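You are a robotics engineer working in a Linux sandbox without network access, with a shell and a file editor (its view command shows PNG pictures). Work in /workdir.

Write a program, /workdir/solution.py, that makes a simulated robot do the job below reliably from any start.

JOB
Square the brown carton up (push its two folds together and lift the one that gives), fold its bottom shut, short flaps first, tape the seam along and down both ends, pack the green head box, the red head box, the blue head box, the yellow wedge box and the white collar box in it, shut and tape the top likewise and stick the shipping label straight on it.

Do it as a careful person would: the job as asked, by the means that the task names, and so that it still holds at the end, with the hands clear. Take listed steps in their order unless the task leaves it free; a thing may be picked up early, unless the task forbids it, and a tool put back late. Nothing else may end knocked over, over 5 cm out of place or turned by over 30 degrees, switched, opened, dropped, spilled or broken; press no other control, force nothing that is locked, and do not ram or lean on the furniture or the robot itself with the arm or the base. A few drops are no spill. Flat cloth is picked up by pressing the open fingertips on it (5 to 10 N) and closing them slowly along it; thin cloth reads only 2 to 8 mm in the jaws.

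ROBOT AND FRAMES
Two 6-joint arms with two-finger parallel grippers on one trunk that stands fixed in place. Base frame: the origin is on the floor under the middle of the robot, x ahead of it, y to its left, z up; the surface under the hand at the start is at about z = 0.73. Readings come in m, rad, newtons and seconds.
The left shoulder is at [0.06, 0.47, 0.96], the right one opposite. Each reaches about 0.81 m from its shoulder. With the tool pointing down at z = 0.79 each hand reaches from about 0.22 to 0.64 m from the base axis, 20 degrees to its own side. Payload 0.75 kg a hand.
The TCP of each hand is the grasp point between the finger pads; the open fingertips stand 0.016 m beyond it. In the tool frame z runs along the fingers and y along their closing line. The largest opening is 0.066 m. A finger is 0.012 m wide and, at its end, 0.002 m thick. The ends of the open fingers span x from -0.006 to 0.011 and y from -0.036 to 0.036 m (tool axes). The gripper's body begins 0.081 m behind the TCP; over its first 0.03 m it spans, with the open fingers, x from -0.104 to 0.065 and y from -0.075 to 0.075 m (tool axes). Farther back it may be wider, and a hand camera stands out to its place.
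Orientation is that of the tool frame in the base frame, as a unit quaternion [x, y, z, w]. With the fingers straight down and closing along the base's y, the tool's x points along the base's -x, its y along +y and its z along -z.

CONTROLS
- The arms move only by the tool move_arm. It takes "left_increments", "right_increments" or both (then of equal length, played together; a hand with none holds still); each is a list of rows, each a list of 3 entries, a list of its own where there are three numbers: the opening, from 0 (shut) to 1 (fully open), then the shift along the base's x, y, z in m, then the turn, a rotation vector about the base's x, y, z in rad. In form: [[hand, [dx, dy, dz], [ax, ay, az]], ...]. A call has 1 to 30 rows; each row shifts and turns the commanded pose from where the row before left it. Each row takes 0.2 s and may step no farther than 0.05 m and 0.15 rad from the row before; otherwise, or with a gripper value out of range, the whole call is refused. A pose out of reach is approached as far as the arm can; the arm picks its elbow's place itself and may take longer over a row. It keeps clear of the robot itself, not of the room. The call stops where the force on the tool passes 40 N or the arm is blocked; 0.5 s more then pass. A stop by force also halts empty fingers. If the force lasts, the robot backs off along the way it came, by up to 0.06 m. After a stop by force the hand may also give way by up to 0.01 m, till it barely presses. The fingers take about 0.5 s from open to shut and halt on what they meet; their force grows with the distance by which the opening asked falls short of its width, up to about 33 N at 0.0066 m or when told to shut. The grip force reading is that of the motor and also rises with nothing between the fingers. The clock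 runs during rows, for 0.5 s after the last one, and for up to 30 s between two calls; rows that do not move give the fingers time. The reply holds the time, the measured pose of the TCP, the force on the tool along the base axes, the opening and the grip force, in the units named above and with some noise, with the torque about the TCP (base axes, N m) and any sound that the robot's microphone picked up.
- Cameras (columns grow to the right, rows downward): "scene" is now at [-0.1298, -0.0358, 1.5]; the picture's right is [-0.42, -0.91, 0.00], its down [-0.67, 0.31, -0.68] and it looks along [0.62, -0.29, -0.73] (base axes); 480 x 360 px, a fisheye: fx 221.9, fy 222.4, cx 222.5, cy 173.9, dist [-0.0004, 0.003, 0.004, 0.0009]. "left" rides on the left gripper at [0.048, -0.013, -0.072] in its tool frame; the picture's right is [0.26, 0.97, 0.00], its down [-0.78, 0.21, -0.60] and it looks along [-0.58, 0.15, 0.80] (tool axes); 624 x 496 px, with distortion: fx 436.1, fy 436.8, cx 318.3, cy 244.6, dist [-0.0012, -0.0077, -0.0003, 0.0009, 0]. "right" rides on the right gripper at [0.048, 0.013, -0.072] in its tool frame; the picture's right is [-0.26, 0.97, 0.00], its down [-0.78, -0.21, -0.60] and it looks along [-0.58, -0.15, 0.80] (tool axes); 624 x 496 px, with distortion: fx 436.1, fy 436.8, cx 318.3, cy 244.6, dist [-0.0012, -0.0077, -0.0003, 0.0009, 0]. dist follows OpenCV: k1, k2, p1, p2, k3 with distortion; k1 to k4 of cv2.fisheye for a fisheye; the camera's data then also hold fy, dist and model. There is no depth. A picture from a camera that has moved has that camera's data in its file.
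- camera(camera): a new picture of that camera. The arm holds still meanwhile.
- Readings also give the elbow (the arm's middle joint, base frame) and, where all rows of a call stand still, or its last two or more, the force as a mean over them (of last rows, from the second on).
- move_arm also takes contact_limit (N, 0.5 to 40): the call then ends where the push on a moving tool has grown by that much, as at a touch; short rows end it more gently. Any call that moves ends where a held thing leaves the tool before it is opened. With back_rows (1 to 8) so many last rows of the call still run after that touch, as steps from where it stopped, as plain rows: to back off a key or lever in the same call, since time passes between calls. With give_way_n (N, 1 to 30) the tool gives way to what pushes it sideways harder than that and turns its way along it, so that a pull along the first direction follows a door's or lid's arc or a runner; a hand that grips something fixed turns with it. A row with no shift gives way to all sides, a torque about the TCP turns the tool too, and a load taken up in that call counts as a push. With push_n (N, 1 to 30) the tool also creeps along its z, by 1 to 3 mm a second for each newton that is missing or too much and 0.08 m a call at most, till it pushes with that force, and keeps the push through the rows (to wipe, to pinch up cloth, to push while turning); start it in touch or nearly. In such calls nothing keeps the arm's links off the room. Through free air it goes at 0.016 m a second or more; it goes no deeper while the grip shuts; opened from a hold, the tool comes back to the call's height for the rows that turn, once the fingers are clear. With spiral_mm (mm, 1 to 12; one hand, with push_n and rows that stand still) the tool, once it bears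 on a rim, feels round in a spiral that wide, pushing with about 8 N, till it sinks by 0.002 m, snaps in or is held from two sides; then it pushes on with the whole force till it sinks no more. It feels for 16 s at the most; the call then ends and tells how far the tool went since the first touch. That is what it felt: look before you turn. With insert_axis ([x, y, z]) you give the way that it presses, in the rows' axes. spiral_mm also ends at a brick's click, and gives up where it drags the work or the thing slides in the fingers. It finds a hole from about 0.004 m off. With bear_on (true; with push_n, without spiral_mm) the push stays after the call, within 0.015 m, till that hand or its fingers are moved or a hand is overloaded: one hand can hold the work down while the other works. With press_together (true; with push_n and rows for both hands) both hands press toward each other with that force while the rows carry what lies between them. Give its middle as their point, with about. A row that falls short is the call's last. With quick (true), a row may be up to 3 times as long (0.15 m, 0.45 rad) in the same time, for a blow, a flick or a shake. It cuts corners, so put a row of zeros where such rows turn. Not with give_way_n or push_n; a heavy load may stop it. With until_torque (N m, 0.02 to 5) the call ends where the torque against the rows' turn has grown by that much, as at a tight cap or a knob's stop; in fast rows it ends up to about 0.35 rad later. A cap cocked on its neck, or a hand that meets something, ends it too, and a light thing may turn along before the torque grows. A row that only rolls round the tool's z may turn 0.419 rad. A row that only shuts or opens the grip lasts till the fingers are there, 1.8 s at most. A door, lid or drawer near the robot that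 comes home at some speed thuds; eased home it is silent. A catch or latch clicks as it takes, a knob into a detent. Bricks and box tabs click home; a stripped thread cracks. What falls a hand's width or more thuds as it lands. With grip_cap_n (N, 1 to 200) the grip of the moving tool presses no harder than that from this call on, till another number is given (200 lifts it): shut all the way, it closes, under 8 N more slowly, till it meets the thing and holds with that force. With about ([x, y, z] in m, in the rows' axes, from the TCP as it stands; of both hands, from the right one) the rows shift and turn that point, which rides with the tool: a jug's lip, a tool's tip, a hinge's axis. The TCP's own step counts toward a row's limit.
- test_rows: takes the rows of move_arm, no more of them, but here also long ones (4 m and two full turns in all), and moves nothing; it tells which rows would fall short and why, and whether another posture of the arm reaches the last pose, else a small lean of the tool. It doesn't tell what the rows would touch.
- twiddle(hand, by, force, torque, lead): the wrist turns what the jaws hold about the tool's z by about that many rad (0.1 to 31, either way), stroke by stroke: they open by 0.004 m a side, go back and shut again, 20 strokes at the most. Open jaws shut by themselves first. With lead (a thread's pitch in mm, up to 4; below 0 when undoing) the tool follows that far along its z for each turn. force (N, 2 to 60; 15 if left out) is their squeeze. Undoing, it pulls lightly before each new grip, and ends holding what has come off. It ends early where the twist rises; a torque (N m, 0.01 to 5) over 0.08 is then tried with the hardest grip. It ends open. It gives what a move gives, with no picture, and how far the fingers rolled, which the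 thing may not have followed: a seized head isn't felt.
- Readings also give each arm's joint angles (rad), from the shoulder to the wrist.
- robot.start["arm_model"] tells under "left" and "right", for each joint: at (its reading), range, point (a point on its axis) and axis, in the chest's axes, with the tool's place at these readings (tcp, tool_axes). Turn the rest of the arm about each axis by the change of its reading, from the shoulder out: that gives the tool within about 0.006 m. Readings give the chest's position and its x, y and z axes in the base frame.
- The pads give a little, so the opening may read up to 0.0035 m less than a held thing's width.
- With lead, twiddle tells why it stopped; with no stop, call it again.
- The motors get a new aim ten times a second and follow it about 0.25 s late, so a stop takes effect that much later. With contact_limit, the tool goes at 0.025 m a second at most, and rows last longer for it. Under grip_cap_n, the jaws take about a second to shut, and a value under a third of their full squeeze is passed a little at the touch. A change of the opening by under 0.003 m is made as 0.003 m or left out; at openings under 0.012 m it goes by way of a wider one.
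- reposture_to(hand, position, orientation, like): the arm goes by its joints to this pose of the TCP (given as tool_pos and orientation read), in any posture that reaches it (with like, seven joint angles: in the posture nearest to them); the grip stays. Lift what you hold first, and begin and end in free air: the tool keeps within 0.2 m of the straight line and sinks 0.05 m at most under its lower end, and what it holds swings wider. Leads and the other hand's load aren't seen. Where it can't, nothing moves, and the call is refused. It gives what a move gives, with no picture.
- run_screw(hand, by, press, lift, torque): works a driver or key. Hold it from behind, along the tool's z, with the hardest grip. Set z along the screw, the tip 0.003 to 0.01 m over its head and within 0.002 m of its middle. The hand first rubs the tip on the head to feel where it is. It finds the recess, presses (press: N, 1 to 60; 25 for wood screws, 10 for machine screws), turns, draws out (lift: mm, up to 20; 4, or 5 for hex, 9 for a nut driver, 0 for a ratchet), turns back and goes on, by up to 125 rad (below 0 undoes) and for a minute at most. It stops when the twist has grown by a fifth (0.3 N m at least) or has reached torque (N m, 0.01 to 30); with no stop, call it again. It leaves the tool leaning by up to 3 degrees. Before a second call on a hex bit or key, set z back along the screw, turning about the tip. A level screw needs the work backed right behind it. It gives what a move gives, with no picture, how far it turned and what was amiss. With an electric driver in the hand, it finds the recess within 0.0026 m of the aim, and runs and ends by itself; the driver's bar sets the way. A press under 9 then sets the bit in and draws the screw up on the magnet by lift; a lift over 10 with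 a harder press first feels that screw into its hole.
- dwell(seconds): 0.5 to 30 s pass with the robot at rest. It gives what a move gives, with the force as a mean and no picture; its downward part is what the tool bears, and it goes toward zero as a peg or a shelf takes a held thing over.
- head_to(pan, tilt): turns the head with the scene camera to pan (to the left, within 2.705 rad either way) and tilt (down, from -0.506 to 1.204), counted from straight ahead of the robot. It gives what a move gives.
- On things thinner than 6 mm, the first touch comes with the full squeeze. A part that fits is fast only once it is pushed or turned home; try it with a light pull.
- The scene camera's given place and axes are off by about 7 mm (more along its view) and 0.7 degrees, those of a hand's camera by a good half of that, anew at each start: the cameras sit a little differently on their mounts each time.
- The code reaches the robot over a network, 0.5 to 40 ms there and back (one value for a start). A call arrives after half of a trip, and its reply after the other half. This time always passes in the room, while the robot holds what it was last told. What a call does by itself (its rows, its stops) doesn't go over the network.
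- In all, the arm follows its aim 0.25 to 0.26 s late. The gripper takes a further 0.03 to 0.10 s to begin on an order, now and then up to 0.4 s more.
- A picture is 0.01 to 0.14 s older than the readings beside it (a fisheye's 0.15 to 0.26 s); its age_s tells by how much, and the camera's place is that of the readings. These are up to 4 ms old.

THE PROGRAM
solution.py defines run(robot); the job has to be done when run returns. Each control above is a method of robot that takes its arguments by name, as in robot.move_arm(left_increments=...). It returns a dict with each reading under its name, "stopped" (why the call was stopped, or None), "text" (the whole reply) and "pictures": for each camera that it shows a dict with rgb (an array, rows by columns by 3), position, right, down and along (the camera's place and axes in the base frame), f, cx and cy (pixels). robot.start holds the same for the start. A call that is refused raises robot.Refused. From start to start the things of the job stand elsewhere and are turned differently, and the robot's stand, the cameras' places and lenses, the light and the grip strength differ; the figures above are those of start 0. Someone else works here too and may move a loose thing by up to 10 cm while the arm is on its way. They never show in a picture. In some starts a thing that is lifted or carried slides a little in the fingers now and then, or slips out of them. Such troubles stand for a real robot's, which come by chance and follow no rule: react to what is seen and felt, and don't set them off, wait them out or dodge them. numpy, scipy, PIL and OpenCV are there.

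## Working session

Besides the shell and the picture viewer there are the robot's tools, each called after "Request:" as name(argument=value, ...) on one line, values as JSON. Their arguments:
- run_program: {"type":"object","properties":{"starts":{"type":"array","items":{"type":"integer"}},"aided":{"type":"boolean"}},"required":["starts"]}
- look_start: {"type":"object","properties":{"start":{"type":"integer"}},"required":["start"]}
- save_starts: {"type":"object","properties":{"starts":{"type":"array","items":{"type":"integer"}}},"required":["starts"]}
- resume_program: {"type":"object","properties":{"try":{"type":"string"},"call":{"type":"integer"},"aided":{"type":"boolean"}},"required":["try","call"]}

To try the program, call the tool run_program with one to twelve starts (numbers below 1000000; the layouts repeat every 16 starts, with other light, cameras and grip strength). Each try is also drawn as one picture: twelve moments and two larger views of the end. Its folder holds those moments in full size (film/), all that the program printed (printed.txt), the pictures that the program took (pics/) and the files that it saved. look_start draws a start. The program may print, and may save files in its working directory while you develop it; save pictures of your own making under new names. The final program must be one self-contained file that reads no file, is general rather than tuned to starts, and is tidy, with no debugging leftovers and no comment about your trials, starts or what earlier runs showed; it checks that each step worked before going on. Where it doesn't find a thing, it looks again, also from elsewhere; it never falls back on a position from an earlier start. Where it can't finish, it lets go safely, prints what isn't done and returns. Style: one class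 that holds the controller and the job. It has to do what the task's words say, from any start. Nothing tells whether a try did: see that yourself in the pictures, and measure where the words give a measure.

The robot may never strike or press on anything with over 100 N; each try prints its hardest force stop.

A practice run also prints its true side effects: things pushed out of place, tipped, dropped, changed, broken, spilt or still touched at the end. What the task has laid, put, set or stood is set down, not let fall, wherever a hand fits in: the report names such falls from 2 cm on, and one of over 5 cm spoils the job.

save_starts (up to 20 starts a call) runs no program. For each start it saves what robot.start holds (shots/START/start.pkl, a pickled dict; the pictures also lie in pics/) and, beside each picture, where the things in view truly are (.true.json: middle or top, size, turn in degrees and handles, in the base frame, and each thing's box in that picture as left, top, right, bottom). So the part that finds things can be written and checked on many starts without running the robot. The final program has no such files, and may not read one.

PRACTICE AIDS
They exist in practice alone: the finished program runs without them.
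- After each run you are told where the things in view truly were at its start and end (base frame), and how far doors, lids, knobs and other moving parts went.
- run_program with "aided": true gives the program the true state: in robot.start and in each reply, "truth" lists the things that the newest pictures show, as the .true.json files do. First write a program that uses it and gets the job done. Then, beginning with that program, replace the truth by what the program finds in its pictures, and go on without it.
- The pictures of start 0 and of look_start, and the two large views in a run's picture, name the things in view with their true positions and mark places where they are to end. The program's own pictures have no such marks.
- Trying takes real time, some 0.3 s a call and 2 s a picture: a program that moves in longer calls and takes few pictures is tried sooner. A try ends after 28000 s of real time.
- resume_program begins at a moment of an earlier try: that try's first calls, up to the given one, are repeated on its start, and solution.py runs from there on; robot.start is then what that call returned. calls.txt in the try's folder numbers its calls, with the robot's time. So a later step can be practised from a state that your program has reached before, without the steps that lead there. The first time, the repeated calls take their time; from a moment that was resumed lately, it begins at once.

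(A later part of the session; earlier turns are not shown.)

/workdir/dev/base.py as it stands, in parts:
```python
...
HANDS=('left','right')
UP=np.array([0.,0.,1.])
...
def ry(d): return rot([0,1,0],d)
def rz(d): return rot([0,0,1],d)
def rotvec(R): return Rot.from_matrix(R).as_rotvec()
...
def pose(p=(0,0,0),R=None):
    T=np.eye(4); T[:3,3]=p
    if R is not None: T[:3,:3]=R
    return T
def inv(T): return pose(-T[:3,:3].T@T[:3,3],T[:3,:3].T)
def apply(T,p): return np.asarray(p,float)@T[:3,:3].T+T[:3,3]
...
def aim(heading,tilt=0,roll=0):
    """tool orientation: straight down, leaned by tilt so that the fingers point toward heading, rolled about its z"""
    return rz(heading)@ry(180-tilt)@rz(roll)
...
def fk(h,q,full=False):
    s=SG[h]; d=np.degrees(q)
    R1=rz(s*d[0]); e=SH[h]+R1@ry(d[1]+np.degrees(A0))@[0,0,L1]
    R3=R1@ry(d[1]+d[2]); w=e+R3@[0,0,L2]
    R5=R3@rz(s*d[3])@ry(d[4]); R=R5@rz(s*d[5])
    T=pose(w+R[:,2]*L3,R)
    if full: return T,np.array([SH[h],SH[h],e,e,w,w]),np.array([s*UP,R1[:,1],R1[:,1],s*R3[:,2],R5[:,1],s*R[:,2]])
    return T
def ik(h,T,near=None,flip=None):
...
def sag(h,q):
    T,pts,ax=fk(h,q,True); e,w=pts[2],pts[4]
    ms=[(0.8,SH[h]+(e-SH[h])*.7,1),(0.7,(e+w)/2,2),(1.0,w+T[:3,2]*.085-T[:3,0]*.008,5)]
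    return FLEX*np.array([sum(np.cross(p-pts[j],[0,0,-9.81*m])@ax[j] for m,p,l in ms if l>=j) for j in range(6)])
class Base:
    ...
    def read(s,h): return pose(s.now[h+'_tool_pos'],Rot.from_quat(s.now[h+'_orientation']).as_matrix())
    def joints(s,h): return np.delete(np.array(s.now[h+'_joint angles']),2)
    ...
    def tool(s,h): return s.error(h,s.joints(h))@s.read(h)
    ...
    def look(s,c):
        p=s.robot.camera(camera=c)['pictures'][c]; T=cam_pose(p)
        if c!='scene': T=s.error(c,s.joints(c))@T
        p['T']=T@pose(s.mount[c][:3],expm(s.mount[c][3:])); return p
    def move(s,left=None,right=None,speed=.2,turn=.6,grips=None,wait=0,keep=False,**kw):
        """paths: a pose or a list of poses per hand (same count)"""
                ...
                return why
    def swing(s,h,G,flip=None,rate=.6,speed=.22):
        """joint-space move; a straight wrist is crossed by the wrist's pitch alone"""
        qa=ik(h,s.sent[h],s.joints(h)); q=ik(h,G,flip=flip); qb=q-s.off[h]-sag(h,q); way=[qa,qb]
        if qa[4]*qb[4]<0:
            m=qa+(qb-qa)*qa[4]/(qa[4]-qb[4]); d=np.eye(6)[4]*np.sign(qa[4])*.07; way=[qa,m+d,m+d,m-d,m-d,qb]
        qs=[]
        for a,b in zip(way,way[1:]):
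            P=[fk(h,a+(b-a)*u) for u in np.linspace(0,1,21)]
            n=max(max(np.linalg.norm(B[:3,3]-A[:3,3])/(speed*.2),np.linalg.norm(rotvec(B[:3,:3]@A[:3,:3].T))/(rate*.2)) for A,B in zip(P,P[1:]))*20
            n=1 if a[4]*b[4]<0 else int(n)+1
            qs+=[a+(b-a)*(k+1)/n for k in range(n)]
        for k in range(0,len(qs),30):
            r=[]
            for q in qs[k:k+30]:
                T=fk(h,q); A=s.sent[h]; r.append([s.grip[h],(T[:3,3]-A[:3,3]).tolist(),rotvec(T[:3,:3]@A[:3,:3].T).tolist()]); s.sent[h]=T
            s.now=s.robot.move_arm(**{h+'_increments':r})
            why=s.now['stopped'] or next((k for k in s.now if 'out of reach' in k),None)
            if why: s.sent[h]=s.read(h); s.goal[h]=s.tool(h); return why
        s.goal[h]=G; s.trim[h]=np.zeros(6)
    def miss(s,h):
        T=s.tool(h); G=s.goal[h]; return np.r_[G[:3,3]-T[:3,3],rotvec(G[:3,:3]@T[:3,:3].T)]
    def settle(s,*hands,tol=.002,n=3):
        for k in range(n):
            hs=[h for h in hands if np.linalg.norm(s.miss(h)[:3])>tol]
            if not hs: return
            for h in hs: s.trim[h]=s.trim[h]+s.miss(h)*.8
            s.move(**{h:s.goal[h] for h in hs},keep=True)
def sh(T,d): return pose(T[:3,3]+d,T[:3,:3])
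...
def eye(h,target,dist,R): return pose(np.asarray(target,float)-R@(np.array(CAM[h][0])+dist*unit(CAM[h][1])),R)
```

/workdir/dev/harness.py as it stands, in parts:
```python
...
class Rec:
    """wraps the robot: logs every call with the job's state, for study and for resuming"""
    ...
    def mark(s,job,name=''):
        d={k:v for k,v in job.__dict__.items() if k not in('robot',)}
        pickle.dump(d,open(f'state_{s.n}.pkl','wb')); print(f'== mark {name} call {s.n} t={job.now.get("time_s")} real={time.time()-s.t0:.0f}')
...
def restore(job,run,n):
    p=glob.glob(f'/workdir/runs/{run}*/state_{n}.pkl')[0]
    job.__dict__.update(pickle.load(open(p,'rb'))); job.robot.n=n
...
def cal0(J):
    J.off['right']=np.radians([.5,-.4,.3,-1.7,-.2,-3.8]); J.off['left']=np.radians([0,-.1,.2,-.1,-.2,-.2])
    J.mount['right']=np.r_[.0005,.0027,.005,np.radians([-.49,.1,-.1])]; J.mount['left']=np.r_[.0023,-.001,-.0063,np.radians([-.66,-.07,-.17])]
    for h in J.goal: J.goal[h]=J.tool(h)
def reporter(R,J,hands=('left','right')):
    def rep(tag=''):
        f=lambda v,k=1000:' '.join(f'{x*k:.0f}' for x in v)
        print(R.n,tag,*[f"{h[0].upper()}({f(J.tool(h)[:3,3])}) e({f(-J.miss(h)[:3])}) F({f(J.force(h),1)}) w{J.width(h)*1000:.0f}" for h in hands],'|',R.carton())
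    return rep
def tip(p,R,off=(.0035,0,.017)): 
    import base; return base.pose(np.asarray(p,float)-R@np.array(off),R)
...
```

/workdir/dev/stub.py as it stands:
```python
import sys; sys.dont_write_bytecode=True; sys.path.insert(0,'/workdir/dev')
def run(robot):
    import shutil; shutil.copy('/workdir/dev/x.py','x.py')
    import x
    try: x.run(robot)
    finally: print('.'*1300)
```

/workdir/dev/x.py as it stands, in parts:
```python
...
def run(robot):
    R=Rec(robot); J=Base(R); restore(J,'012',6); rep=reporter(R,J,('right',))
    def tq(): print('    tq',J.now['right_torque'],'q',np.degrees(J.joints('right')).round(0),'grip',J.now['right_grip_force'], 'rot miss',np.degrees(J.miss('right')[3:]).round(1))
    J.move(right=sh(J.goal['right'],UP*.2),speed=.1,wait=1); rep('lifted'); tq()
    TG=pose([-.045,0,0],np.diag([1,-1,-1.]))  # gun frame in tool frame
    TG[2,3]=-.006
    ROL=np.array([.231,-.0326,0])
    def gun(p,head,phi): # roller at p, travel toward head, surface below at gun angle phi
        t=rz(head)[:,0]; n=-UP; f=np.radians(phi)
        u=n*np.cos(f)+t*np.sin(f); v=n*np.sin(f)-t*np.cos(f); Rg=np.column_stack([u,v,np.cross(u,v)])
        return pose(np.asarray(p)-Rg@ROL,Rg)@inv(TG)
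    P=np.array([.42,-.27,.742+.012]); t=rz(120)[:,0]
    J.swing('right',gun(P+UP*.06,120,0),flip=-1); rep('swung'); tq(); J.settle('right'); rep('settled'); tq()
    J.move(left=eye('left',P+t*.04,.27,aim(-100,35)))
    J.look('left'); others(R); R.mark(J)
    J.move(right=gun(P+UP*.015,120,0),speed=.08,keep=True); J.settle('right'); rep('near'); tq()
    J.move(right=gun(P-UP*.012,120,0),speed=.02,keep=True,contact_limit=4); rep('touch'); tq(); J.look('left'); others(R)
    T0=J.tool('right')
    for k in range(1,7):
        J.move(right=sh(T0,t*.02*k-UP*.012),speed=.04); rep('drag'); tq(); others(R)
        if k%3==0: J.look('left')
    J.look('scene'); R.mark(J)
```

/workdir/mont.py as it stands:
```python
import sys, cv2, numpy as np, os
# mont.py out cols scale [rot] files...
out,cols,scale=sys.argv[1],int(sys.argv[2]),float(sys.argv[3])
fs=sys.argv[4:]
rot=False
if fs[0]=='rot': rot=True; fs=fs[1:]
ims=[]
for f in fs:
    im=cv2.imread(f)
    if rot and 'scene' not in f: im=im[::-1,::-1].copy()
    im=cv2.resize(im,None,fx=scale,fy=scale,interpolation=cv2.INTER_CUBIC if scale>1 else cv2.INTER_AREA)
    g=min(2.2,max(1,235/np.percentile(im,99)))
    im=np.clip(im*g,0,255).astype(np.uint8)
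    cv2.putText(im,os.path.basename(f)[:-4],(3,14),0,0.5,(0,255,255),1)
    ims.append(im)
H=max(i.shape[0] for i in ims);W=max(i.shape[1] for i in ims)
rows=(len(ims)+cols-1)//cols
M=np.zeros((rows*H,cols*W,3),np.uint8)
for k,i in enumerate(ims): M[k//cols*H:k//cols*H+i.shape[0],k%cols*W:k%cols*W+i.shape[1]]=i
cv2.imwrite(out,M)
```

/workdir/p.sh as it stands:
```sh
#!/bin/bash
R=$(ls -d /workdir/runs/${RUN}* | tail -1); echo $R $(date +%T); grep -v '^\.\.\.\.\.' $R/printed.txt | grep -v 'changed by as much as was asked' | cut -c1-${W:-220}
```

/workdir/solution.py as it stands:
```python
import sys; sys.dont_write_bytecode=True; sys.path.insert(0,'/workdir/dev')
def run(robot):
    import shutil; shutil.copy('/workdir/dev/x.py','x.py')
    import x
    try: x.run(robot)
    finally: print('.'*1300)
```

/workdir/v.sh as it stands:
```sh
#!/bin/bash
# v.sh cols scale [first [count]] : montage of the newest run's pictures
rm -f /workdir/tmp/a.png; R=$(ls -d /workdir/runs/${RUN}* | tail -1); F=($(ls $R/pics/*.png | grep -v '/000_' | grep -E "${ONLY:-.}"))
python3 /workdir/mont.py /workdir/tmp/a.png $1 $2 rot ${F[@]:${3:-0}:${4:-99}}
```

View /workdir/tmp/a.png

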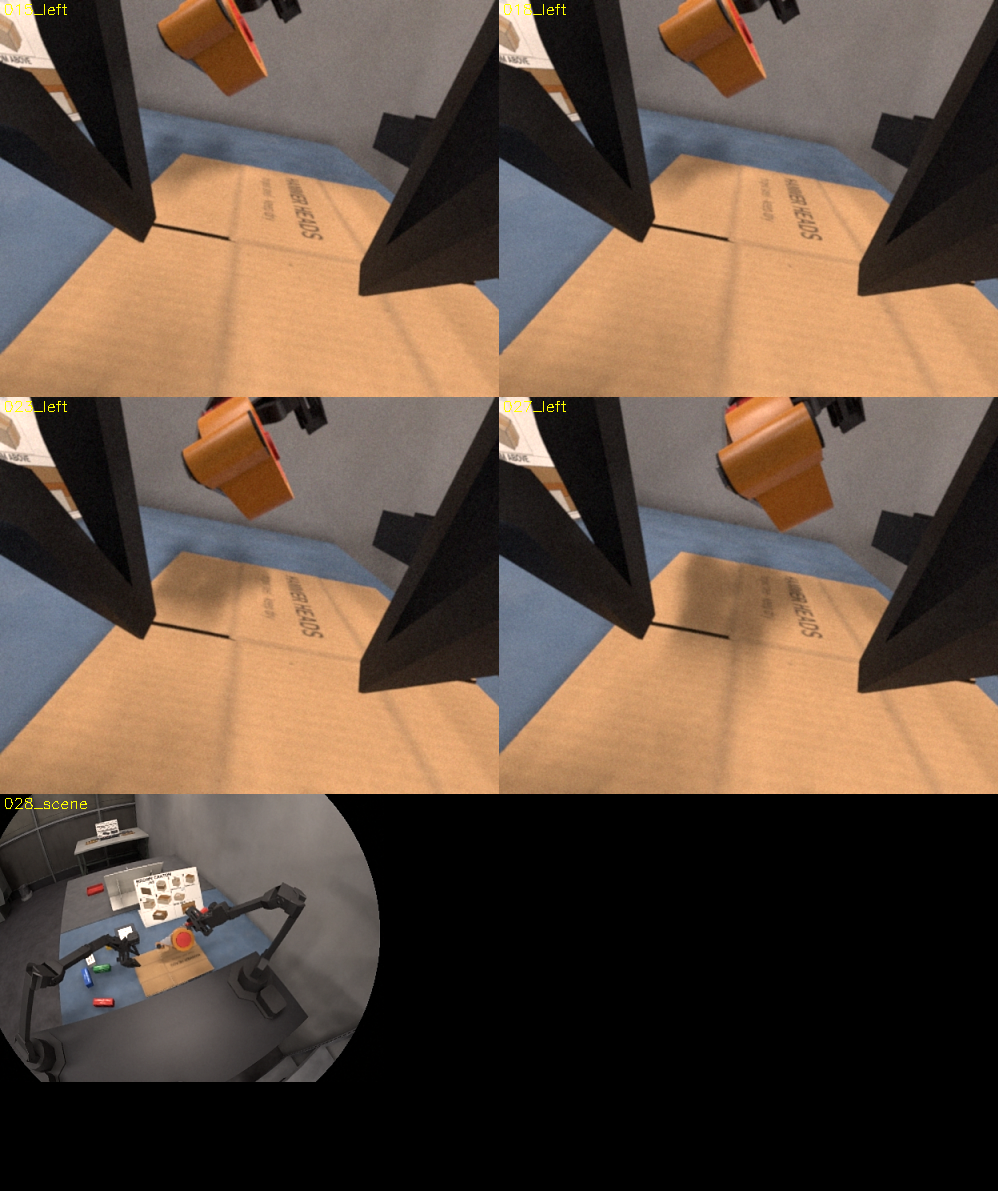

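```bash
cd /workdir; python3 - <<'E'
s=open('dev/base.py').read()
i=s.index("    def swing("); j=s.index("    def miss(")
s=s[:i]+"""    def swing(s,h,G,flip=None,rate=.6,speed=.22):
        \"\"\"joint-space move; a straight wrist is crossed by the wrist's pitch alone\"\"\"
        qa=ik(h,s.sent[h],s.joints(h)); q=ik(h,G,flip=flip); qb=q-s.off[h]-sag(h,q); way=[qa,qb]
        if qa[4]*qb[4]<0:
            m=qa+(qb-qa)*qa[4]/(qa[4]-qb[4]); d=np.eye(6)[4]*np.sign(qa[4])*.15; way=[qa,m+d,m-d,qb]
        for a,b in zip(way,way[1:]):
            if a[4]*b[4]<0:
                T=fk(h,b); s.now=s.robot.reposture_to(hand=h,position=T[:3,3].tolist(),orientation=Rot.from_matrix(T[:3,:3]).as_quat().tolist(),like=np.insert(b,2,0).tolist()); s.sent[h]=T; continue
            P=[fk(h,a+(b-a)*u) for u in np.linspace(0,1,21)]
            n=int(max(max(np.linalg.norm(B[:3,3]-A[:3,3])/(speed*.2),np.linalg.norm(rotvec(B[:3,:3]@A[:3,:3].T))/(rate*.2)) for A,B in zip(P,P[1:]))*20)+1
            for k in range(0,n,30):
                r=[]
                for i in range(k,min(n,k+30)):
                    T=fk(h,a+(b-a)*(i+1)/n); A=s.sent[h]; r.append([s.grip[h],(T[:3,3]-A[:3,3]).tolist(),rotvec(T[:3,:3]@A[:3,:3].T).tolist()]); s.sent[h]=T
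                s.now=s.robot.move_arm(**{h+'_increments':r})
                why=s.now['stopped'] or next((k for k in s.now if 'out of reach' in k),None)
                if why: s.sent[h]=s.read(h); s.goal[h]=s.tool(h); return why
        s.goal[h]=G; s.trim[h]=np.zeros(6)
"""+s[j:]
open('dev/base.py','w').write(s)
s=open('dev/x.py').read()
s=s.replace("J.swing('right',gun(P+UP*.06,120,0),flip=-1);","assert not J.swing('right',gun(P+UP*.06,120,0),flip=-1);")
open('dev/x.py','w').write(s)
s=open('dev/stub.py').read().replace('1300','1500'); open('dev/stub.py','w').write(s); open('solution.py','w').write(s)
E
```

```text
(no output)
```

Request:
resume_program(try="runs/012_start0", call=6, aided=true)

```text
start 0: the program ran to its end; ended at 38 s after 23 calls; force stops 0; side effects: order gun is still touched; picture: runs/015_start0/film.png
truly, at the start (base frame, m): brown carton middle [0.355, -0.14, 0.732], turned -90.0 degrees; green head box middle [0.464, 0.138, 0.745], turned -101.0 degrees; brown carton inside top [0.313, -0.14, 0.808], turned -90.0 degrees; red head box middle [0.269, 0.167, 0.746], turned -108.0 degrees; blue head box middle [0.437, 0.229, 0.747], turned -171.0 degrees; yellow wedge box middle [0.625, 0.069, 0.745], turned 177.0 degrees; white collar box middle [0.55, 0.196, 0.744], turned 10.0 degrees; shipping label middle [0.585, -0.045, 0.805], turned -90.0 degrees; brown carton left wall middle [0.355, -0.105, 0.738], turned to 2.0 degrees (shut 90.0, open 0.0); brown carton left bottom flap middle [0.273, -0.105, 0.738], turned to 0.0 degrees (shut 90.0, open 0.0); brown carton front bottom flap middle [0.269, -0.14, 0.732], turned to 0.0 degrees (shut 90.0, open 0.0); brown carton left top flap middle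 [0.437, -0.105, 0.738], turned to 0.0 degrees (shut 90.0, open 0.0); brown carton back bottom flap middle [0.269, -0.29, 0.741], turned to 0.0 degrees (shut 90.0, open 0.0); brown carton back wall middle [0.355, -0.29, 0.741], turned to 178.0 degrees (shut 90.0, open 0.0); brown carton front top flap middle [0.441, -0.14, 0.732], turned to 0.0 degrees (shut 90.0, open 0.0); brown carton back top flap middle [0.441, -0.29, 0.741], turned to 0.0 degrees (shut 90.0, open 0.0)
truly, at the end (base frame, m): green head box middle [0.464, 0.138, 0.745], turned -101.0 degrees; brown carton inside top [0.313, -0.14, 0.808], turned -90.0 degrees; red head box middle [0.269, 0.167, 0.746], turned -108.0 degrees; blue head box middle [0.437, 0.229, 0.747], turned -171.0 degrees; white collar box middle [0.55, 0.196, 0.744], turned 10.0 degrees; shipping label middle [0.585, -0.045, 0.805], turned -90.0 degrees; red tape gun middle [0.394, -0.209, 0.896], turned 29.0 degrees; brown carton left top flap middle [0.437, -0.105, 0.738], turned to 0.0 degrees (shut 90.0, open 0.0); brown carton left wall middle [0.355, -0.105, 0.738], turned to 2.0 degrees (shut 90.0, open 0.0); brown carton front top flap middle [0.441, -0.14, 0.732], turned to 0.1 degrees (shut 90.0, open 0.0); brown carton left bottom flap middle [0.273, -0.105, 0.738], turned to 0.0 degrees (shut 90.0, open 0.0); brown carton front bottom flap middle [0.269, -0.14, 0.732], turned to -0.0 degrees (shut 90.0, open 0.0); label feeder middle [0.611, -0.045, 0.767], turned -90.0 degrees; brown carton back wall middle [0.355, -0.29, 0.741], turned to 178.0 degrees (shut 90.0, open 0.0); brown carton back top flap middle [0.441, -0.29, 0.741], turned to 0.4 degrees (shut 90.0, open 0.0); brown carton back bottom flap middle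 [0.269, -0.29, 0.741], turned to 0.0 degrees (shut 90.0, open 0.0)
truly, parts that move: brown carton left wall turns from 90 (shut) to 0 (open) degrees: 2 at the start, 2 to 2 on the way, 2 at the end; brown carton left bottom flap turns from 90 (shut) to 0 (open) degrees: 0 at the start, 0 to 0 on the way, 0 at the end; brown carton front bottom flap turns from 90 (shut) to 0 (open) degrees: 0 at the start, 0 to 0 on the way, -0 at the end; brown carton left top flap turns from 90 (shut) to 0 (open) degrees: 0 at the start, 0 to 0 on the way, 0 at the end; brown carton back bottom flap turns from 90 (shut) to 0 (open) degrees: 0 at the start, 0 to 0 on the way, 0 at the end; brown carton back wall turns from 90 (shut) to 0 (open) degrees: 178 at the start, 178 to 178 on the way, 178 at the end; brown carton front top flap turns from 90 (shut) to 0 (open) degrees: 0 at the start, 0 to 0.1 on the way, 0.1 at the end; brown carton back top flap turns from 90 (shut) to 0 (open) degrees: 0 at the start, 0 to 0.5 on the way, 0.4 at the end
0.14, 0.809] yaw-90.0 lw:2
    tq [0.33, -0.01, 0.03] q [ 39.  18. 148.  12. -78.   1.] grip 32.8 rot miss [-0.9  1.8  0.7]
     {'name': 'red tape gun', 'centre': [0.415, -0.244, 0.897], 'size': [0.307, 0.125, 0.058], 'yaw': 29.0, 'tilt': 99, 'handles': [[0.393, -0.237, 0.989]]}
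26 drag R(396 -213 947) e(5 -4 13) F(-0 -3 9) w22 | in[0.313, -0.14, 0.808] yaw-90.0 lw:2
    tq [0.38, 0.0, 0.03] q [ 44.  18. 147.  17. -78.  -0.] grip 32.6 rot miss [-0.9  1.7  0.6]
     {'name': 'red tape gun', 'centre': [0.406, -0.227, 0.897], 'size': [0.307, 0.125, 0.058], 'yaw': 28.0, 'tilt': 99, 'handles': [[0.384, -0.219, 0.989]]}
27 drag R(384 -194 947) e(3 -3 12) F(-1 -2 8) w22 | in[0.313, -0.14, 0.808] yaw-90.0 lw:2
    tq [0.45, 0.06, -0.02] q [ 49.  18. 146.  22. -77.  -2.] grip 32.7 rot miss [-0.8  1.6  0.5]
     {'name': 'red tape gun', 'centre': [0.394, -0.209, 0.896], 'size': [0.307, 0.125, 0.058], 'yaw': 29.0, 'tilt': 99, 'handles': [[0.373, -0.201, 0.988]]}
== mark  call 29 t=38.0 real=66
............................................................................................................................................................................................................................................................................................................................................................................................................................................................................................................................................................................................................................................................................................................................................................................................................................................................................................................................................................................................................................................................................................................................................................................................................................................................................................................................................................................................................................................................................................................................................................
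```

```bash
cd /workdir; W=300 ./p.sh; ./v.sh 2 .7 0 4
```

```text
/workdir/runs/015_start0 10:04:19
7 lifted R(357 -576 945) e(-8 1 -8) F(0 -1 -7) w22 | fw(355 -140 732) y-90 t0 lw:2
    tq [-0.15, 0.24, -0.01] q [-19.  -2. 115.   0.  70. 156.] grip 32.9 rot miss [ 0.3 -3.3  0.4]
10 swung R(442 -298 991) e(0 -3 -9) F(2 0 -2) w22 | fw(355 -140 732) y-90 t0 lw:2
    tq [0.06, 0.15, -0.01] q [ 19.   3. 148. -10. -59.  10.] grip 32.9 rot miss [ 0.5 -2.   0.4]
13 settled R(439 -294 995) e(-2 1 -5) F(-1 -0 -6) w22 | fw(355 -140 732) y-90 t0 lw:2
    tq [0.01, 0.09, -0.02] q [ 19.   3. 148. -10. -60.   9.] grip 33.2 rot miss [ 0.7 -0.4 -0.3]
     {'name': 'red tape gun', 'centre': [0.449, -0.309, 0.945], 'size': [0.307, 0.125, 0.058], 'yaw': 22.0, 'tilt': 97, 'handles': [[0.43, -0.299, 1.038]]}
== mark  call 15 t=27.1 real=34
18 near R(441 -294 956) e(-1 1 1) F(1 1 -4) w22 | in[0.313, -0.14, 0.808] yaw-90.0 lw:2
    tq [0.17, -0.02, -0.02] q [ 20.  13. 148.  -9. -72.   7.] grip 32.3 rot miss [-0.1  0.2 -0.1]
19 touch R(440 -295 947) e(-0 -0 -0) F(-1 1 0) w22 | in[0.313, -0.143, 0.812] yaw-90.0 lw:2
    tq [0.35, -0.05, 0.01] q [ 19.  16. 148.  -9. -75.   7.] grip 33.1 rot miss [0. 0. 0.]
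     {'name': 'red tape gun', 'centre': [0.45, -0.31, 0.896], 'size': [0.307, 0.125, 0.058], 'yaw': 28.0, 'tilt': 97, 'handles': [[0.43, -0.301, 0.989]]}
21 drag R(434 -281 947) e(4 -3 12) F(1 -1 8) w22 | in[0.313, -0.14, 0.809] yaw-90.0 lw:2
    tq [0.24, 0.22, 0.04] q [ 24.  17. 148.  -3. -78.   5.] grip 33.1 rot miss [-0.6  1.6  0.6]
     {'name': 'red tape gun', 'centre': [0.445, -0.295, 0.897], 'size': [0.307, 0.125, 0.058], 'yaw': 27.0, 'tilt': 99, 'handles': [[0.423, -0.287, 0.989]]}
22 drag R(425 -263 947) e(5 -3 13) F(1 -0 9) w22 | in[0.313, -0.14, 0.809] yaw-90.0 lw:2
    tq [0.28, 0.14, 0.03] q [ 29.  17. 148.   2. -78.   4.] grip 32.8 rot miss [-0.9  1.8  0.6]
     {'name': 'red tape gun', 'centre': [0.436, -0.277, 0.897], 'size': [0.307, 0.125, 0.058], 'yaw': 27.0, 'tilt': 99, 'handles': [[0.413, -0.269, 0.989]]}
23 drag R(415 -247 947) e(5 -4 13) F(-1 -3 9) w22 | in[0.313, -0.14, 0.809] yaw-90.0 lw:2
    tq [0.26, 0.23, 0.02] q [ 34.  17. 148.   7. -78.   3.] grip 33.0 rot miss [-0.9  1.8  0.5]
     {'name': 'red tape gun', 'centre': [0.425, -0.261, 0.897], 'size': [0.307, 0.125, 0.058], 'yaw': 28.0, 'tilt': 99, 'handles': [[0.403, -0.253, 0.989]]}
25 drag R(405 -230 947) e(4 -4 13) F(-2 -3 10) w22 | in[0.313, -0.14, 0.809] yaw-90.0 lw:2
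    tq [0.33, -0.01, 0.03] q [ 39.  18. 148.  12. -78.   1.] grip 32.8 rot miss [-0.9  1.8  0.7]
     {'name': 'red tape gun', 'centre': [0.415, -0.244, 0.897], 'size': [0.307, 0.125, 0.058], 'yaw': 29.0, 'tilt': 99, 'handles': [[0.393, -0.237, 0.989]]}
26 drag R(396 -213 947) e(5 -4 13) F(-0 -3 9) w22 | in[0.313, -0.14, 0.808] yaw-90.0 lw:2
    tq [0.38, 0.0, 0.03] q [ 44.  18. 147.  17. -78.  -0.] grip 32.6 rot miss [-0.9  1.7  0.6]
     {'name': 'red tape gun', 'centre': [0.406, -0.227, 0.897], 'size': [0.307, 0.125, 0.058], 'yaw': 28.0, 'tilt': 99, 'handles': [[0.384, -0.219, 0.989]]}
27 drag R(384 -194 947) e(3 -3 12) F(-1 -2 8) w22 | in[0.313, -0.14, 0.808] yaw-90.0 lw:2
    tq [0.45, 0.06, -0.02] q [ 49.  18. 146.  22. -77.  -2.] grip 32.7 rot miss [-0.8  1.6  0.5]
     {'name': 'red tape gun', 'centre': [0.394, -0.209, 0.896], 'size': [0.307, 0.125, 0.058], 'yaw': 29.0, 'tilt': 99, 'handles': [[0.373, -0.201, 0.988]]}
== mark  call 29 t=38.0 real=66
```

View /workdir/tmp/a.png

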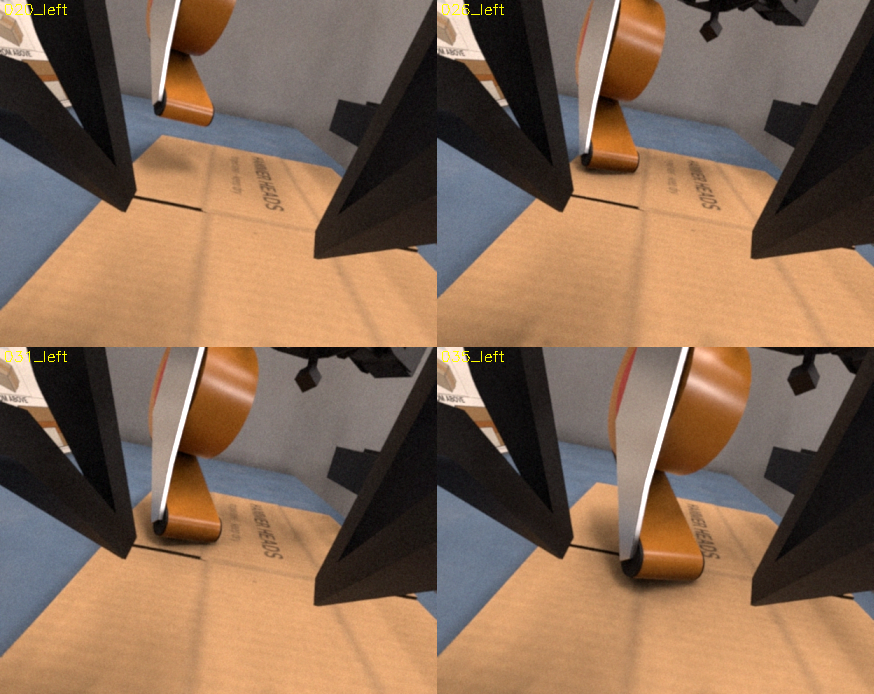

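```bash
cd /workdir; cat > z.sh <<'E'
#!/bin/bash
# z.sh x y w h scale [first [count]] : zoomed crops of the newest run's scene pictures
R=$(ls -d /workdir/runs/${RUN}* | tail -1); F=($(ls $R/pics/*.png | grep -v '/000_' | grep -E "${ONLY:-scene}"))
python3 - $1 $2 $3 $4 $5 ${F[@]:${6:-0}:${7:-99}} <<'P'
import sys,cv2,numpy as np,os
x,y,w,h=map(int,sys.argv[1:5]); s=float(sys.argv[5]); o=[]
for f in sys.argv[6:]:
    im=cv2.imread(f)
    if 'scene' not in f: im=im[::-1,::-1]
    im=cv2.resize(im[y:y+h,x:x+w],None,fx=s,fy=s,interpolation=cv2.INTER_CUBIC); im=np.clip(im*min(2.2,max(1,235/np.percentile(im,99))),0,255).astype(np.uint8)
    cv2.putText(im,os.path.basename(f)[:3],(3,14),0,.5,(0,255,255)); o.append(im)
c=max(1,min(len(o),int(1400//(w*s)))); o+=[o[0]*0]*(-len(o)%c)
cv2.imwrite('/workdir/tmp/a.png',np.vstack([np.hstack(o[i:i+c]) for i in range(0,len(o),c)]))
P
E
chmod +x z.sh; ./z.sh 150 140 150 130 4
```

```text
(no output)
```

View /workdir/tmp/a.png

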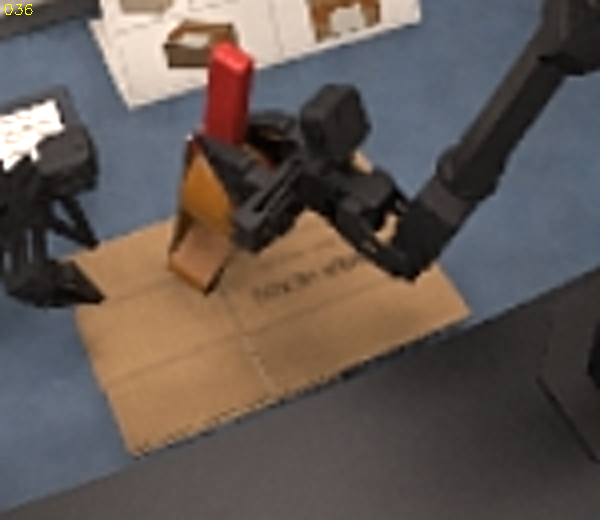

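```bash
cd /workdir; cat >> dev/harness.py <<'E'
def gunpose(R,J):
    t=R.T().get('red tape gun')
    if not t: return 'gun unseen'
    import base; Ti=base.inv(J.tool('right')); H=base.apply(Ti,t['handles'][0]); C=base.apply(Ti,t['centre']); d=C-H
    return f"gun tilt {t['tilt']} H({H[0]*1000:.0f} {H[1]*1000:.0f} {H[2]*1000:.0f}) droop {np.degrees(np.arcsin(d[2]/.0934)):.0f} twist {np.degrees(np.arctan2(d[1],d[0]))+10.3:.0f}"
E
cat > dev/x.py <<'E'
from base import *
from harness import *
def run(robot):
    R=Rec(robot); J=Base(R); restore(J,'015',15); rep=reporter(R,J,('right',))
    def tq(): print('    tq',J.now['right_torque'],gunpose(R,J),[t['name'] for t in R.truth if 'tape' in t['name'] and 'gun' not in t['name']])
    TG=pose([0,0,-.004],ry(-7))@pose([-.045,0,0],np.diag([1,-1,-1.]))
    ROL=np.array([.231,-.0326,0])
    def gun(p,head,phi): # roller at p, travel toward head, surface below at gun angle phi
        t=rz(head)[:,0]; n=-UP; f=np.radians(phi)
        u=n*np.cos(f)+t*np.sin(f); v=n*np.sin(f)-t*np.cos(f); Rg=np.column_stack([u,v,np.cross(u,v)])
        return pose(np.asarray(p)-Rg@ROL,Rg)@inv(TG)
    P=np.array([.41,-.31,.742+.012]); t=rz(120)[:,0]
    J.move(right=gun(P+UP*.02,120,0),left=eye('left',P+t*.03,.3,aim(-130,35)),speed=.1,keep=True); J.settle('right'); rep('near'); tq()
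    J.move(right=gun(P-UP*.012,120,0),speed=.02,keep=True,wait=3); rep('touch'); tq(); J.look('left')
    J.move(right=gun(P-UP*.012+t*.05,120,0),speed=.03,keep=True); rep('drag'); tq(); J.look('left'); J.look('scene')
    P=P+t*.05
    for phi in (20,35,45):
        J.move(right=[gun(P-UP*.012,120,f) for f in (phi-10,phi-5,phi)],turn=.3,keep=True); rep(phi); tq()
    J.look('left')
    J.move(right=[gun(P-UP*.012,120,f) for f in range(40,-21,-5)],turn=.3,keep=True); rep('back'); tq()
    J.move(right=gun(P-UP*.012+t*.05,120,-20),speed=.03,keep=True); rep('drag'); tq(); J.look('left'); J.look('scene')
    R.mark(J)
E
```

```text
(no output)
```

Request:
resume_program(try="runs/015_start0", call=15, aided=true)

```text
start 0: the program ran to its end; ended at 47 s after 14 calls; force stops 0; side effects: order gun is still touched; picture: runs/016_start0/film.png
truly, at the start (base frame, m): brown carton middle [0.355, -0.14, 0.732], turned -90.0 degrees; green head box middle [0.464, 0.138, 0.745], turned -101.0 degrees; brown carton inside top [0.313, -0.14, 0.808], turned -90.0 degrees; red head box middle [0.269, 0.167, 0.746], turned -108.0 degrees; blue head box middle [0.437, 0.229, 0.747], turned -171.0 degrees; yellow wedge box middle [0.625, 0.069, 0.745], turned 177.0 degrees; white collar box middle [0.55, 0.196, 0.744], turned 10.0 degrees; shipping label middle [0.585, -0.045, 0.805], turned -90.0 degrees; brown carton left wall middle [0.355, -0.105, 0.738], turned to 2.0 degrees (shut 90.0, open 0.0); brown carton left bottom flap middle [0.273, -0.105, 0.738], turned to 0.0 degrees (shut 90.0, open 0.0); brown carton front bottom flap middle [0.269, -0.14, 0.732], turned to 0.0 degrees (shut 90.0, open 0.0); brown carton left top flap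 middle [0.437, -0.105, 0.738], turned to 0.0 degrees (shut 90.0, open 0.0); brown carton back bottom flap middle [0.269, -0.29, 0.741], turned to 0.0 degrees (shut 90.0, open 0.0); brown carton back wall middle [0.355, -0.29, 0.741], turned to 178.0 degrees (shut 90.0, open 0.0); brown carton front top flap middle [0.441, -0.14, 0.732], turned to 0.0 degrees (shut 90.0, open 0.0); brown carton back top flap middle [0.441, -0.29, 0.741], turned to 0.0 degrees (shut 90.0, open 0.0)
truly, at the end (base frame, m): green head box middle [0.464, 0.138, 0.745], turned -101.0 degrees; brown carton inside top [0.313, -0.14, 0.808], turned -90.0 degrees; red head box middle [0.269, 0.167, 0.746], turned -108.0 degrees; blue head box middle [0.437, 0.229, 0.747], turned -171.0 degrees; yellow wedge box middle [0.625, 0.069, 0.745], turned 177.0 degrees; white collar box middle [0.55, 0.196, 0.744], turned 10.0 degrees; shipping label middle [0.585, -0.045, 0.805], turned -90.0 degrees; red tape gun middle [0.36, -0.231, 0.905], turned -67.0 degrees; brown carton left top flap middle [0.437, -0.105, 0.738], turned to 0.0 degrees (shut 90.0, open 0.0); brown carton front top flap middle [0.441, -0.14, 0.732], turned to 0.1 degrees (shut 90.0, open 0.0); brown carton left wall middle [0.355, -0.105, 0.738], turned to 2.0 degrees (shut 90.0, open 0.0); brown carton left bottom flap middle [0.272, -0.105, 0.738], turned to 0.0 degrees (shut 90.0, open 0.0); brown carton front bottom flap middle [0.268, -0.14, 0.732], turned to 0.0 degrees (shut 90.0, open 0.0); label feeder middle [0.611, -0.045, 0.767], turned -90.0 degrees; brown carton back wall middle [0.355, -0.29, 0.741], turned to 178.0 degrees (shut 90.0, open 0.0); brown carton back top flap middle [0.441, -0.29, 0.741], turned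 to 0.3 degrees (shut 90.0, open 0.0)
truly, parts that move: brown carton left wall turns from 90 (shut) to 0 (open) degrees: 2 at the start, 2 to 2 on the way, 2 at the end; brown carton left bottom flap turns from 90 (shut) to 0 (open) degrees: 0 at the start, 0 to 0 on the way, 0 at the end; brown carton front bottom flap turns from 90 (shut) to 0 (open) degrees: 0 at the start, 0 to 0 on the way, 0 at the end; brown carton left top flap turns from 90 (shut) to 0 (open) degrees: 0 at the start, 0 to 0 on the way, 0 at the end; brown carton back bottom flap turns from 90 (shut) to 0 (open) degrees: 0 at the start, 0 to 0 on the way, 0 at the end; brown carton back wall turns from 90 (shut) to 0 (open) degrees: 178 at the start, 178 to 178 on the way, 178 at the end; brown carton front top flap turns from 90 (shut) to 0 (open) degrees: 0 at the start, 0 to 0.1 on the way, 0.1 at the end; brown carton back top flap turns from 90 (shut) to 0 (open) degrees: 0 at the start, 0 to 0.5 on the way, 0.3 at the end
-0 []
19 drag R(412 -297 945) e(8 -4 17) F(3 -1 6) w22 | in[0.313, -0.143, 0.812] yaw-90.0 lw:2
    tq [0.26, 0.08, 0.03] gun tilt 91 H(-43 -0 -9) droop 5 twist 0 []
22 20 R(436 -351 918) e(0 -5 13) F(-1 -2 8) w22 | in[0.313, -0.143, 0.812] yaw-90.0 lw:2
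    tq [0.68, 0.32, -0.03] gun tilt 90 H(-43 -1 -9) droop 4 twist 1 []
23 35 R(456 -387 888) e(1 -7 12) F(-1 -3 6) w22 | in[0.313, -0.14, 0.809] yaw-90.0 lw:2
    tq [0.69, 0.26, -0.06] gun tilt 90 H(-43 -2 -10) droop 5 twist 1 []
24 45 R(468 -400 870) e(2 -1 20) F(-3 0 16) w22 | in[0.313, -0.143, 0.813] yaw-90.0 lw:2
    tq [0.39, 0.3, 0.05] gun tilt 89 H(-44 0 -8) droop 3 twist 1 []
26 back R(371 -235 944) e(-1 1 17) F(-2 -2 10) w22 | in[0.313, -0.143, 0.812] yaw-90.0 lw:2
    tq [0.06, -0.17, 0.07] gun tilt 89 H(-44 -0 -7) droop 2 twist 0 []
27 drag R(350 -197 943) e(3 -4 16) F(-1 -4 9) w22 | in[0.313, -0.14, 0.808] yaw-90.0 lw:2
    tq [-0.43, -0.3, 0.03] gun tilt 88 H(-44 2 -7) droop 2 twist -2 []
== mark  call 29 t=46.8 real=52
............................................................................................................................................................................................................................................................................................................................................................................................................................................................................................................................................................................................................................................................................................................................................................................................................................................................................................................................................................................................................................................................................................................................................................................................................................................................................................................................................................................................................................................................................................................................................................
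```

```bash
cd /workdir; W=300 ./p.sh; ONLY=left ./v.sh 2 .8 1 4
```

```text
/workdir/runs/016_start0 10:07:37
   [16] left hand SHORT: row 2 (row 2: joint 2 at its end ; short by 0.005 m and 0.017 rad)
16 near R(438 -304 989) e(-0 -0 -0) F(2 2 -7) w22 | in[0.313, -0.14, 0.808] yaw-90.0 lw:2
    tq [0.07, -0.02, 0.0] gun tilt 96 H(-42 1 -12) droop 7 twist -1 []
17 touch R(432 -335 944) e(3 2 17) F(1 0 8) w22 | in[0.313, -0.143, 0.812] yaw-90.0 lw:2
    tq [0.44, 0.26, 0.01] gun tilt 92 H(-42 -0 -11) droop 6 twist -0 []
19 drag R(412 -297 945) e(8 -4 17) F(3 -1 6) w22 | in[0.313, -0.143, 0.812] yaw-90.0 lw:2
    tq [0.26, 0.08, 0.03] gun tilt 91 H(-43 -0 -9) droop 5 twist 0 []
22 20 R(436 -351 918) e(0 -5 13) F(-1 -2 8) w22 | in[0.313, -0.143, 0.812] yaw-90.0 lw:2
    tq [0.68, 0.32, -0.03] gun tilt 90 H(-43 -1 -9) droop 4 twist 1 []
23 35 R(456 -387 888) e(1 -7 12) F(-1 -3 6) w22 | in[0.313, -0.14, 0.809] yaw-90.0 lw:2
    tq [0.69, 0.26, -0.06] gun tilt 90 H(-43 -2 -10) droop 5 twist 1 []
24 45 R(468 -400 870) e(2 -1 20) F(-3 0 16) w22 | in[0.313, -0.143, 0.813] yaw-90.0 lw:2
    tq [0.39, 0.3, 0.05] gun tilt 89 H(-44 0 -8) droop 3 twist 1 []
26 back R(371 -235 944) e(-1 1 17) F(-2 -2 10) w22 | in[0.313, -0.143, 0.812] yaw-90.0 lw:2
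    tq [0.06, -0.17, 0.07] gun tilt 89 H(-44 -0 -7) droop 2 twist 0 []
27 drag R(350 -197 943) e(3 -4 16) F(-1 -4 9) w22 | in[0.313, -0.14, 0.808] yaw-90.0 lw:2
    tq [-0.43, -0.3, 0.03] gun tilt 88 H(-44 2 -7) droop 2 twist -2 []
== mark  call 29 t=46.8 real=52
```

View /workdir/tmp/a.png

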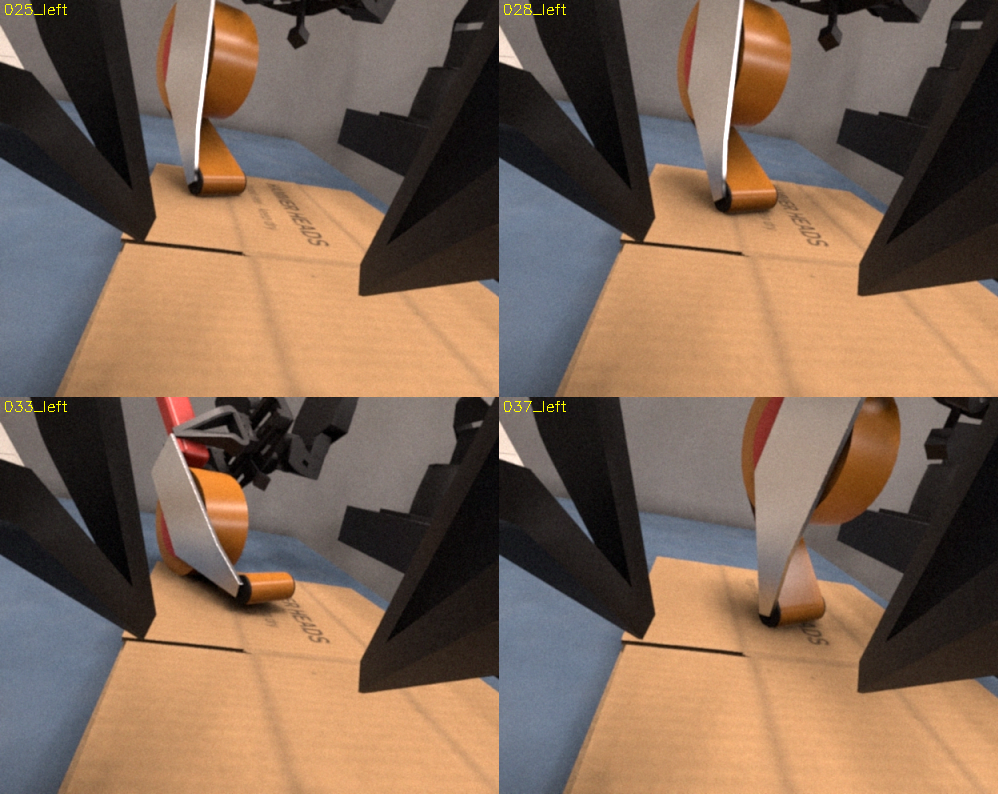

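```bash
cd /workdir; cat > dev/x.py <<'E'
from base import *
from harness import *
def run(robot):
    R=Rec(robot); J=Base(R); cal0(J); rep=reporter(R,J)
    def wall(): return R.T()['brown carton left wall']
    fl=np.array([.355,-.03,.73]); fr=np.array([.355,-.40,.73]); u=np.array([0,1.,0])
    RL=lambda t:aim(-90,t,-90); RR=aim(90,25,90)
    J.move(left=[tip([.355,.06,.9],aim(-90,10,-45)),tip(fl+u*.012+UP*.03,RL(25))],right=[tip([.355,-.44,.88],aim(45,10,45)),tip(fr-u*.012+UP*.03,RR)],grips={'left':0,'right':0})
    J.move(left=tip(fl+u*.012+UP*.012,RL(25)),right=tip(fr-u*.012+UP*.012,RR),speed=.1); J.settle('left','right',n=2)
    z={}
    for h in HANDS:
        J.move(**{h:sh(J.goal[h],-UP*.03)},speed=.02,contact_limit=4,keep=True); z[h]=apply(J.tool(h),[.0035,0,.017])[2]
    print(z,np.degrees(J.joints('left')),np.degrees(J.joints('right'))); fl[2]=z['left']-.002; fr[2]=z['right']+.003
    J.move(left=tip(fl+u*.005,RL(25)),right=tip(fr-u*.005,RR),speed=.03); J.settle('right',n=2,tol=.001); J.look('scene'); R.mark(J)
    X=np.array([1.,0,0]); L=lambda f,t=25:tip(fl+f/24*(-u*.018-X*.014),RL(t))
    arc=lambda a:.15*np.array([0,np.cos(np.radians(2))-np.cos(np.radians(a)),np.sin(np.radians(a))-np.sin(np.radians(2))])
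    Q=lambda f,a:tip(fr+f/24*(u*.037-X*.012)+arc(a)-UP*.00008*a,RR)
    J.move(left=L(24),right=Q(24,2),speed=.03,keep=True); rep(wall()['now'])
    for f,a in ((24,5),(24,9),(22,14),(19,22),(15,32),(12,45)):
        J.move(left=L(f),right=Q(f,a),speed=.03,keep=True); rep(a)
    R.mark(J)
    J.move(left=L(10,48),right=Q(10,47),speed=.05,turn=.3,keep=True); rep()
    for a in (60,75,90,100):
        J.move(left=L(7,48),right=[Q(7,a-7),Q(7,a)] if 0 else Q(7,a),speed=.05,keep=True); rep(a)
    J.look('scene'); R.mark(J)
    J.move(right=sh(J.goal['right'],-u*.08),speed=.04); rep('free'); R.dwell(seconds=5); rep(); R.dwell(seconds=20); rep(); J.look('scene'); R.mark(J)
E
```

```text
(no output)
```

Request:
run_program(starts=[0], aided=true)

```text
start 0: the program ran to its end; ended at 57 s after 27 calls; force stops 0; side effects: order carton right is still touched; order carton left is still touched; picture: runs/017_start0/film.png
truly, at the start (base frame, m): brown carton middle [0.355, -0.14, 0.732], turned -90.0 degrees; green head box middle [0.464, 0.138, 0.745], turned -101.0 degrees; brown carton inside top [0.313, -0.14, 0.808], turned -90.0 degrees; red head box middle [0.269, 0.167, 0.746], turned -108.0 degrees; blue head box middle [0.437, 0.229, 0.747], turned -171.0 degrees; yellow wedge box middle [0.625, 0.069, 0.745], turned 177.0 degrees; white collar box middle [0.55, 0.196, 0.744], turned 10.0 degrees; shipping label middle [0.585, -0.045, 0.805], turned -90.0 degrees; brown carton left wall middle [0.355, -0.105, 0.738], turned to 2.0 degrees (shut 90.0, open 0.0); brown carton left bottom flap middle [0.273, -0.105, 0.738], turned to 0.0 degrees (shut 90.0, open 0.0); brown carton front bottom flap middle [0.269, -0.14, 0.732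], turned to 0.0 degrees (shut 90.0, open 0.0); brown carton left top flap middle [0.437, -0.105, 0.738], turned to 0.0 degrees (shut 90.0, open 0.0); brown carton back bottom flap middle [0.269, -0.29, 0.741], turned to 0.0 degrees (shut 90.0, open 0.0); brown carton back wall middle [0.355, -0.29, 0.741], turned to 178.0 degrees (shut 90.0, open 0.0); brown carton front top flap middle [0.441, -0.14, 0.732], turned to 0.0 degrees (shut 90.0, open 0.0); brown carton back top flap middle [0.441, -0.29, 0.741], turned to 0.0 degrees (shut 90.0, open 0.0)
truly, at the end (base frame, m): brown carton middle [0.358, -0.143, 0.736], turned -92.0 degrees; green head box middle [0.464, 0.138, 0.745], turned -101.0 degrees; red head box middle [0.269, 0.167, 0.746], turned -108.0 degrees; blue head box middle [0.437, 0.229, 0.747], turned -171.0 degrees; yellow wedge box middle [0.625, 0.069, 0.745], turned 177.0 degrees; white collar box middle [0.55, 0.196, 0.744], turned 10.0 degrees; shipping label middle [0.585, -0.045, 0.805], turned -90.0 degrees; brown carton right wall middle [0.354, -0.273, 0.814], turned to 73.5 degrees (shut 90.0, open 0.0); brown carton left wall middle [0.361, -0.05, 0.807], turned to 73.5 degrees (shut 90.0, open 0.0); brown carton left top flap middle [0.444, -0.052, 0.807], turned to 0.0 degrees (shut 90.0, open 0.0); brown carton right bottom flap middle [0.271, -0.27, 0.814], turned to -0.0 degrees (shut 90.0, open 0.0); brown carton left bottom flap middle [0.279, -0.047, 0.807], turned to 0.0 degrees (shut 90.0, open 0.0); brown carton back wall middle [0.357, -0.18, 0.885], turned to 106.5 degrees (shut 90.0, open 0.0); brown carton back top flap middle [0.443, -0.183, 0.885], turned to 0.0 degrees (shut 90.0, open 0.0); brown carton front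 top flap middle [0.444, -0.146, 0.736], turned to 0.0 degrees (shut 90.0, open 0.0); brown carton back bottom flap middle [0.27, -0.177, 0.885], turned to 0.0 degrees (shut 90.0, open 0.0)
truly, parts that move: brown carton left wall turns from 90 (shut) to 0 (open) degrees: 2 at the start, 2 to 98 on the way, 73.5 at the end; brown carton left bottom flap turns from 90 (shut) to 0 (open) degrees: 0 at the start, 0 to 0 on the way, 0 at the end; brown carton front bottom flap turns from 90 (shut) to 0 (open) degrees: 0 at the start, 0 to 0 on the way, 0 at the end; brown carton left top flap turns from 90 (shut) to 0 (open) degrees: 0 at the start, 0 to 0 on the way, 0 at the end; brown carton back bottom flap turns from 90 (shut) to 0 (open) degrees: 0 at the start, 0 to 0 on the way, 0 at the end; brown carton back wall turns from 90 (shut) to 0 (open) degrees: 178 at the start, 82 to 178 on the way, 106.5 at the end; brown carton front top flap turns from 90 (shut) to 0 (open) degrees: 0 at the start, 0 to 0.1 on the way, 0 at the end; brown carton back top flap turns from 90 (shut) to 0 (open) degrees: 0 at the start, 0 to 0 on the way, 0 at the end
368 -14 739) e(16 11 2) F(-0 10 4) w0 R(363 -362 852) e(9 -18 2) F(-3 -12 8) w0 | fw(362 -138 732) y-91 t0 lw:47
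19 60 L(368 -14 739) e(13 8 2) F(-1 6 4) w0 R(359 -329 869) e(4 -8 0) F(-0 -5 0) w0 | fw(362 -139 732) y-92 t0 lw:62
20 75 L(368 -14 739) e(13 8 2) F(-0 4 3) w0 R(358 -290 882) e(3 -5 -0) F(-1 -3 -2) w0 | fw(362 -139 733) y-92 t0 lw:79
21 90 L(367 -15 739) e(13 8 2) F(0 4 3) w0 R(358 -253 887) e(3 -6 1) F(-4 -4 1) w0 | fw(362 -140 737) y-92 t2 lw:92
22 100 L(369 -13 739) e(15 9 3) F(-0 11 2) w0 R(365 -242 880) e(10 -22 -3) F(-5 -14 0) w0 | fw(366 -139 734) y-90 t1 lw:98
== mark  call 23 t=28.7 real=60
24 free L(366 -16 739) e(11 7 2) F(0 3 3) w0 R(355 -301 880) e(0 -0 -3) F(4 1 -1) w0 | fw(359 -141 736) y-92 t2 lw:73
25  L(366 -16 739) e(11 7 2) F(0 3 3) w0 R(355 -301 880) e(0 -0 -3) F(4 1 -1) w0 | fw(359 -142 736) y-92 t2 lw:74
26  L(366 -16 739) e(11 7 2) F(0 3 3) w0 R(355 -301 880) e(0 -0 -3) F(4 1 -1) w0 | fw(358 -143 736) y-92 t2 lw:74
== mark  call 27 t=31.2 real=115
............................................................................................................................................................................................................................................................................................................................................................................................................................................................................................................................................................................................................................................................................................................................................................................................................................................................................................................................................................................................................................................................................................................................................................................................................................................................................................................................................................................................................................................................................................................................................................
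```

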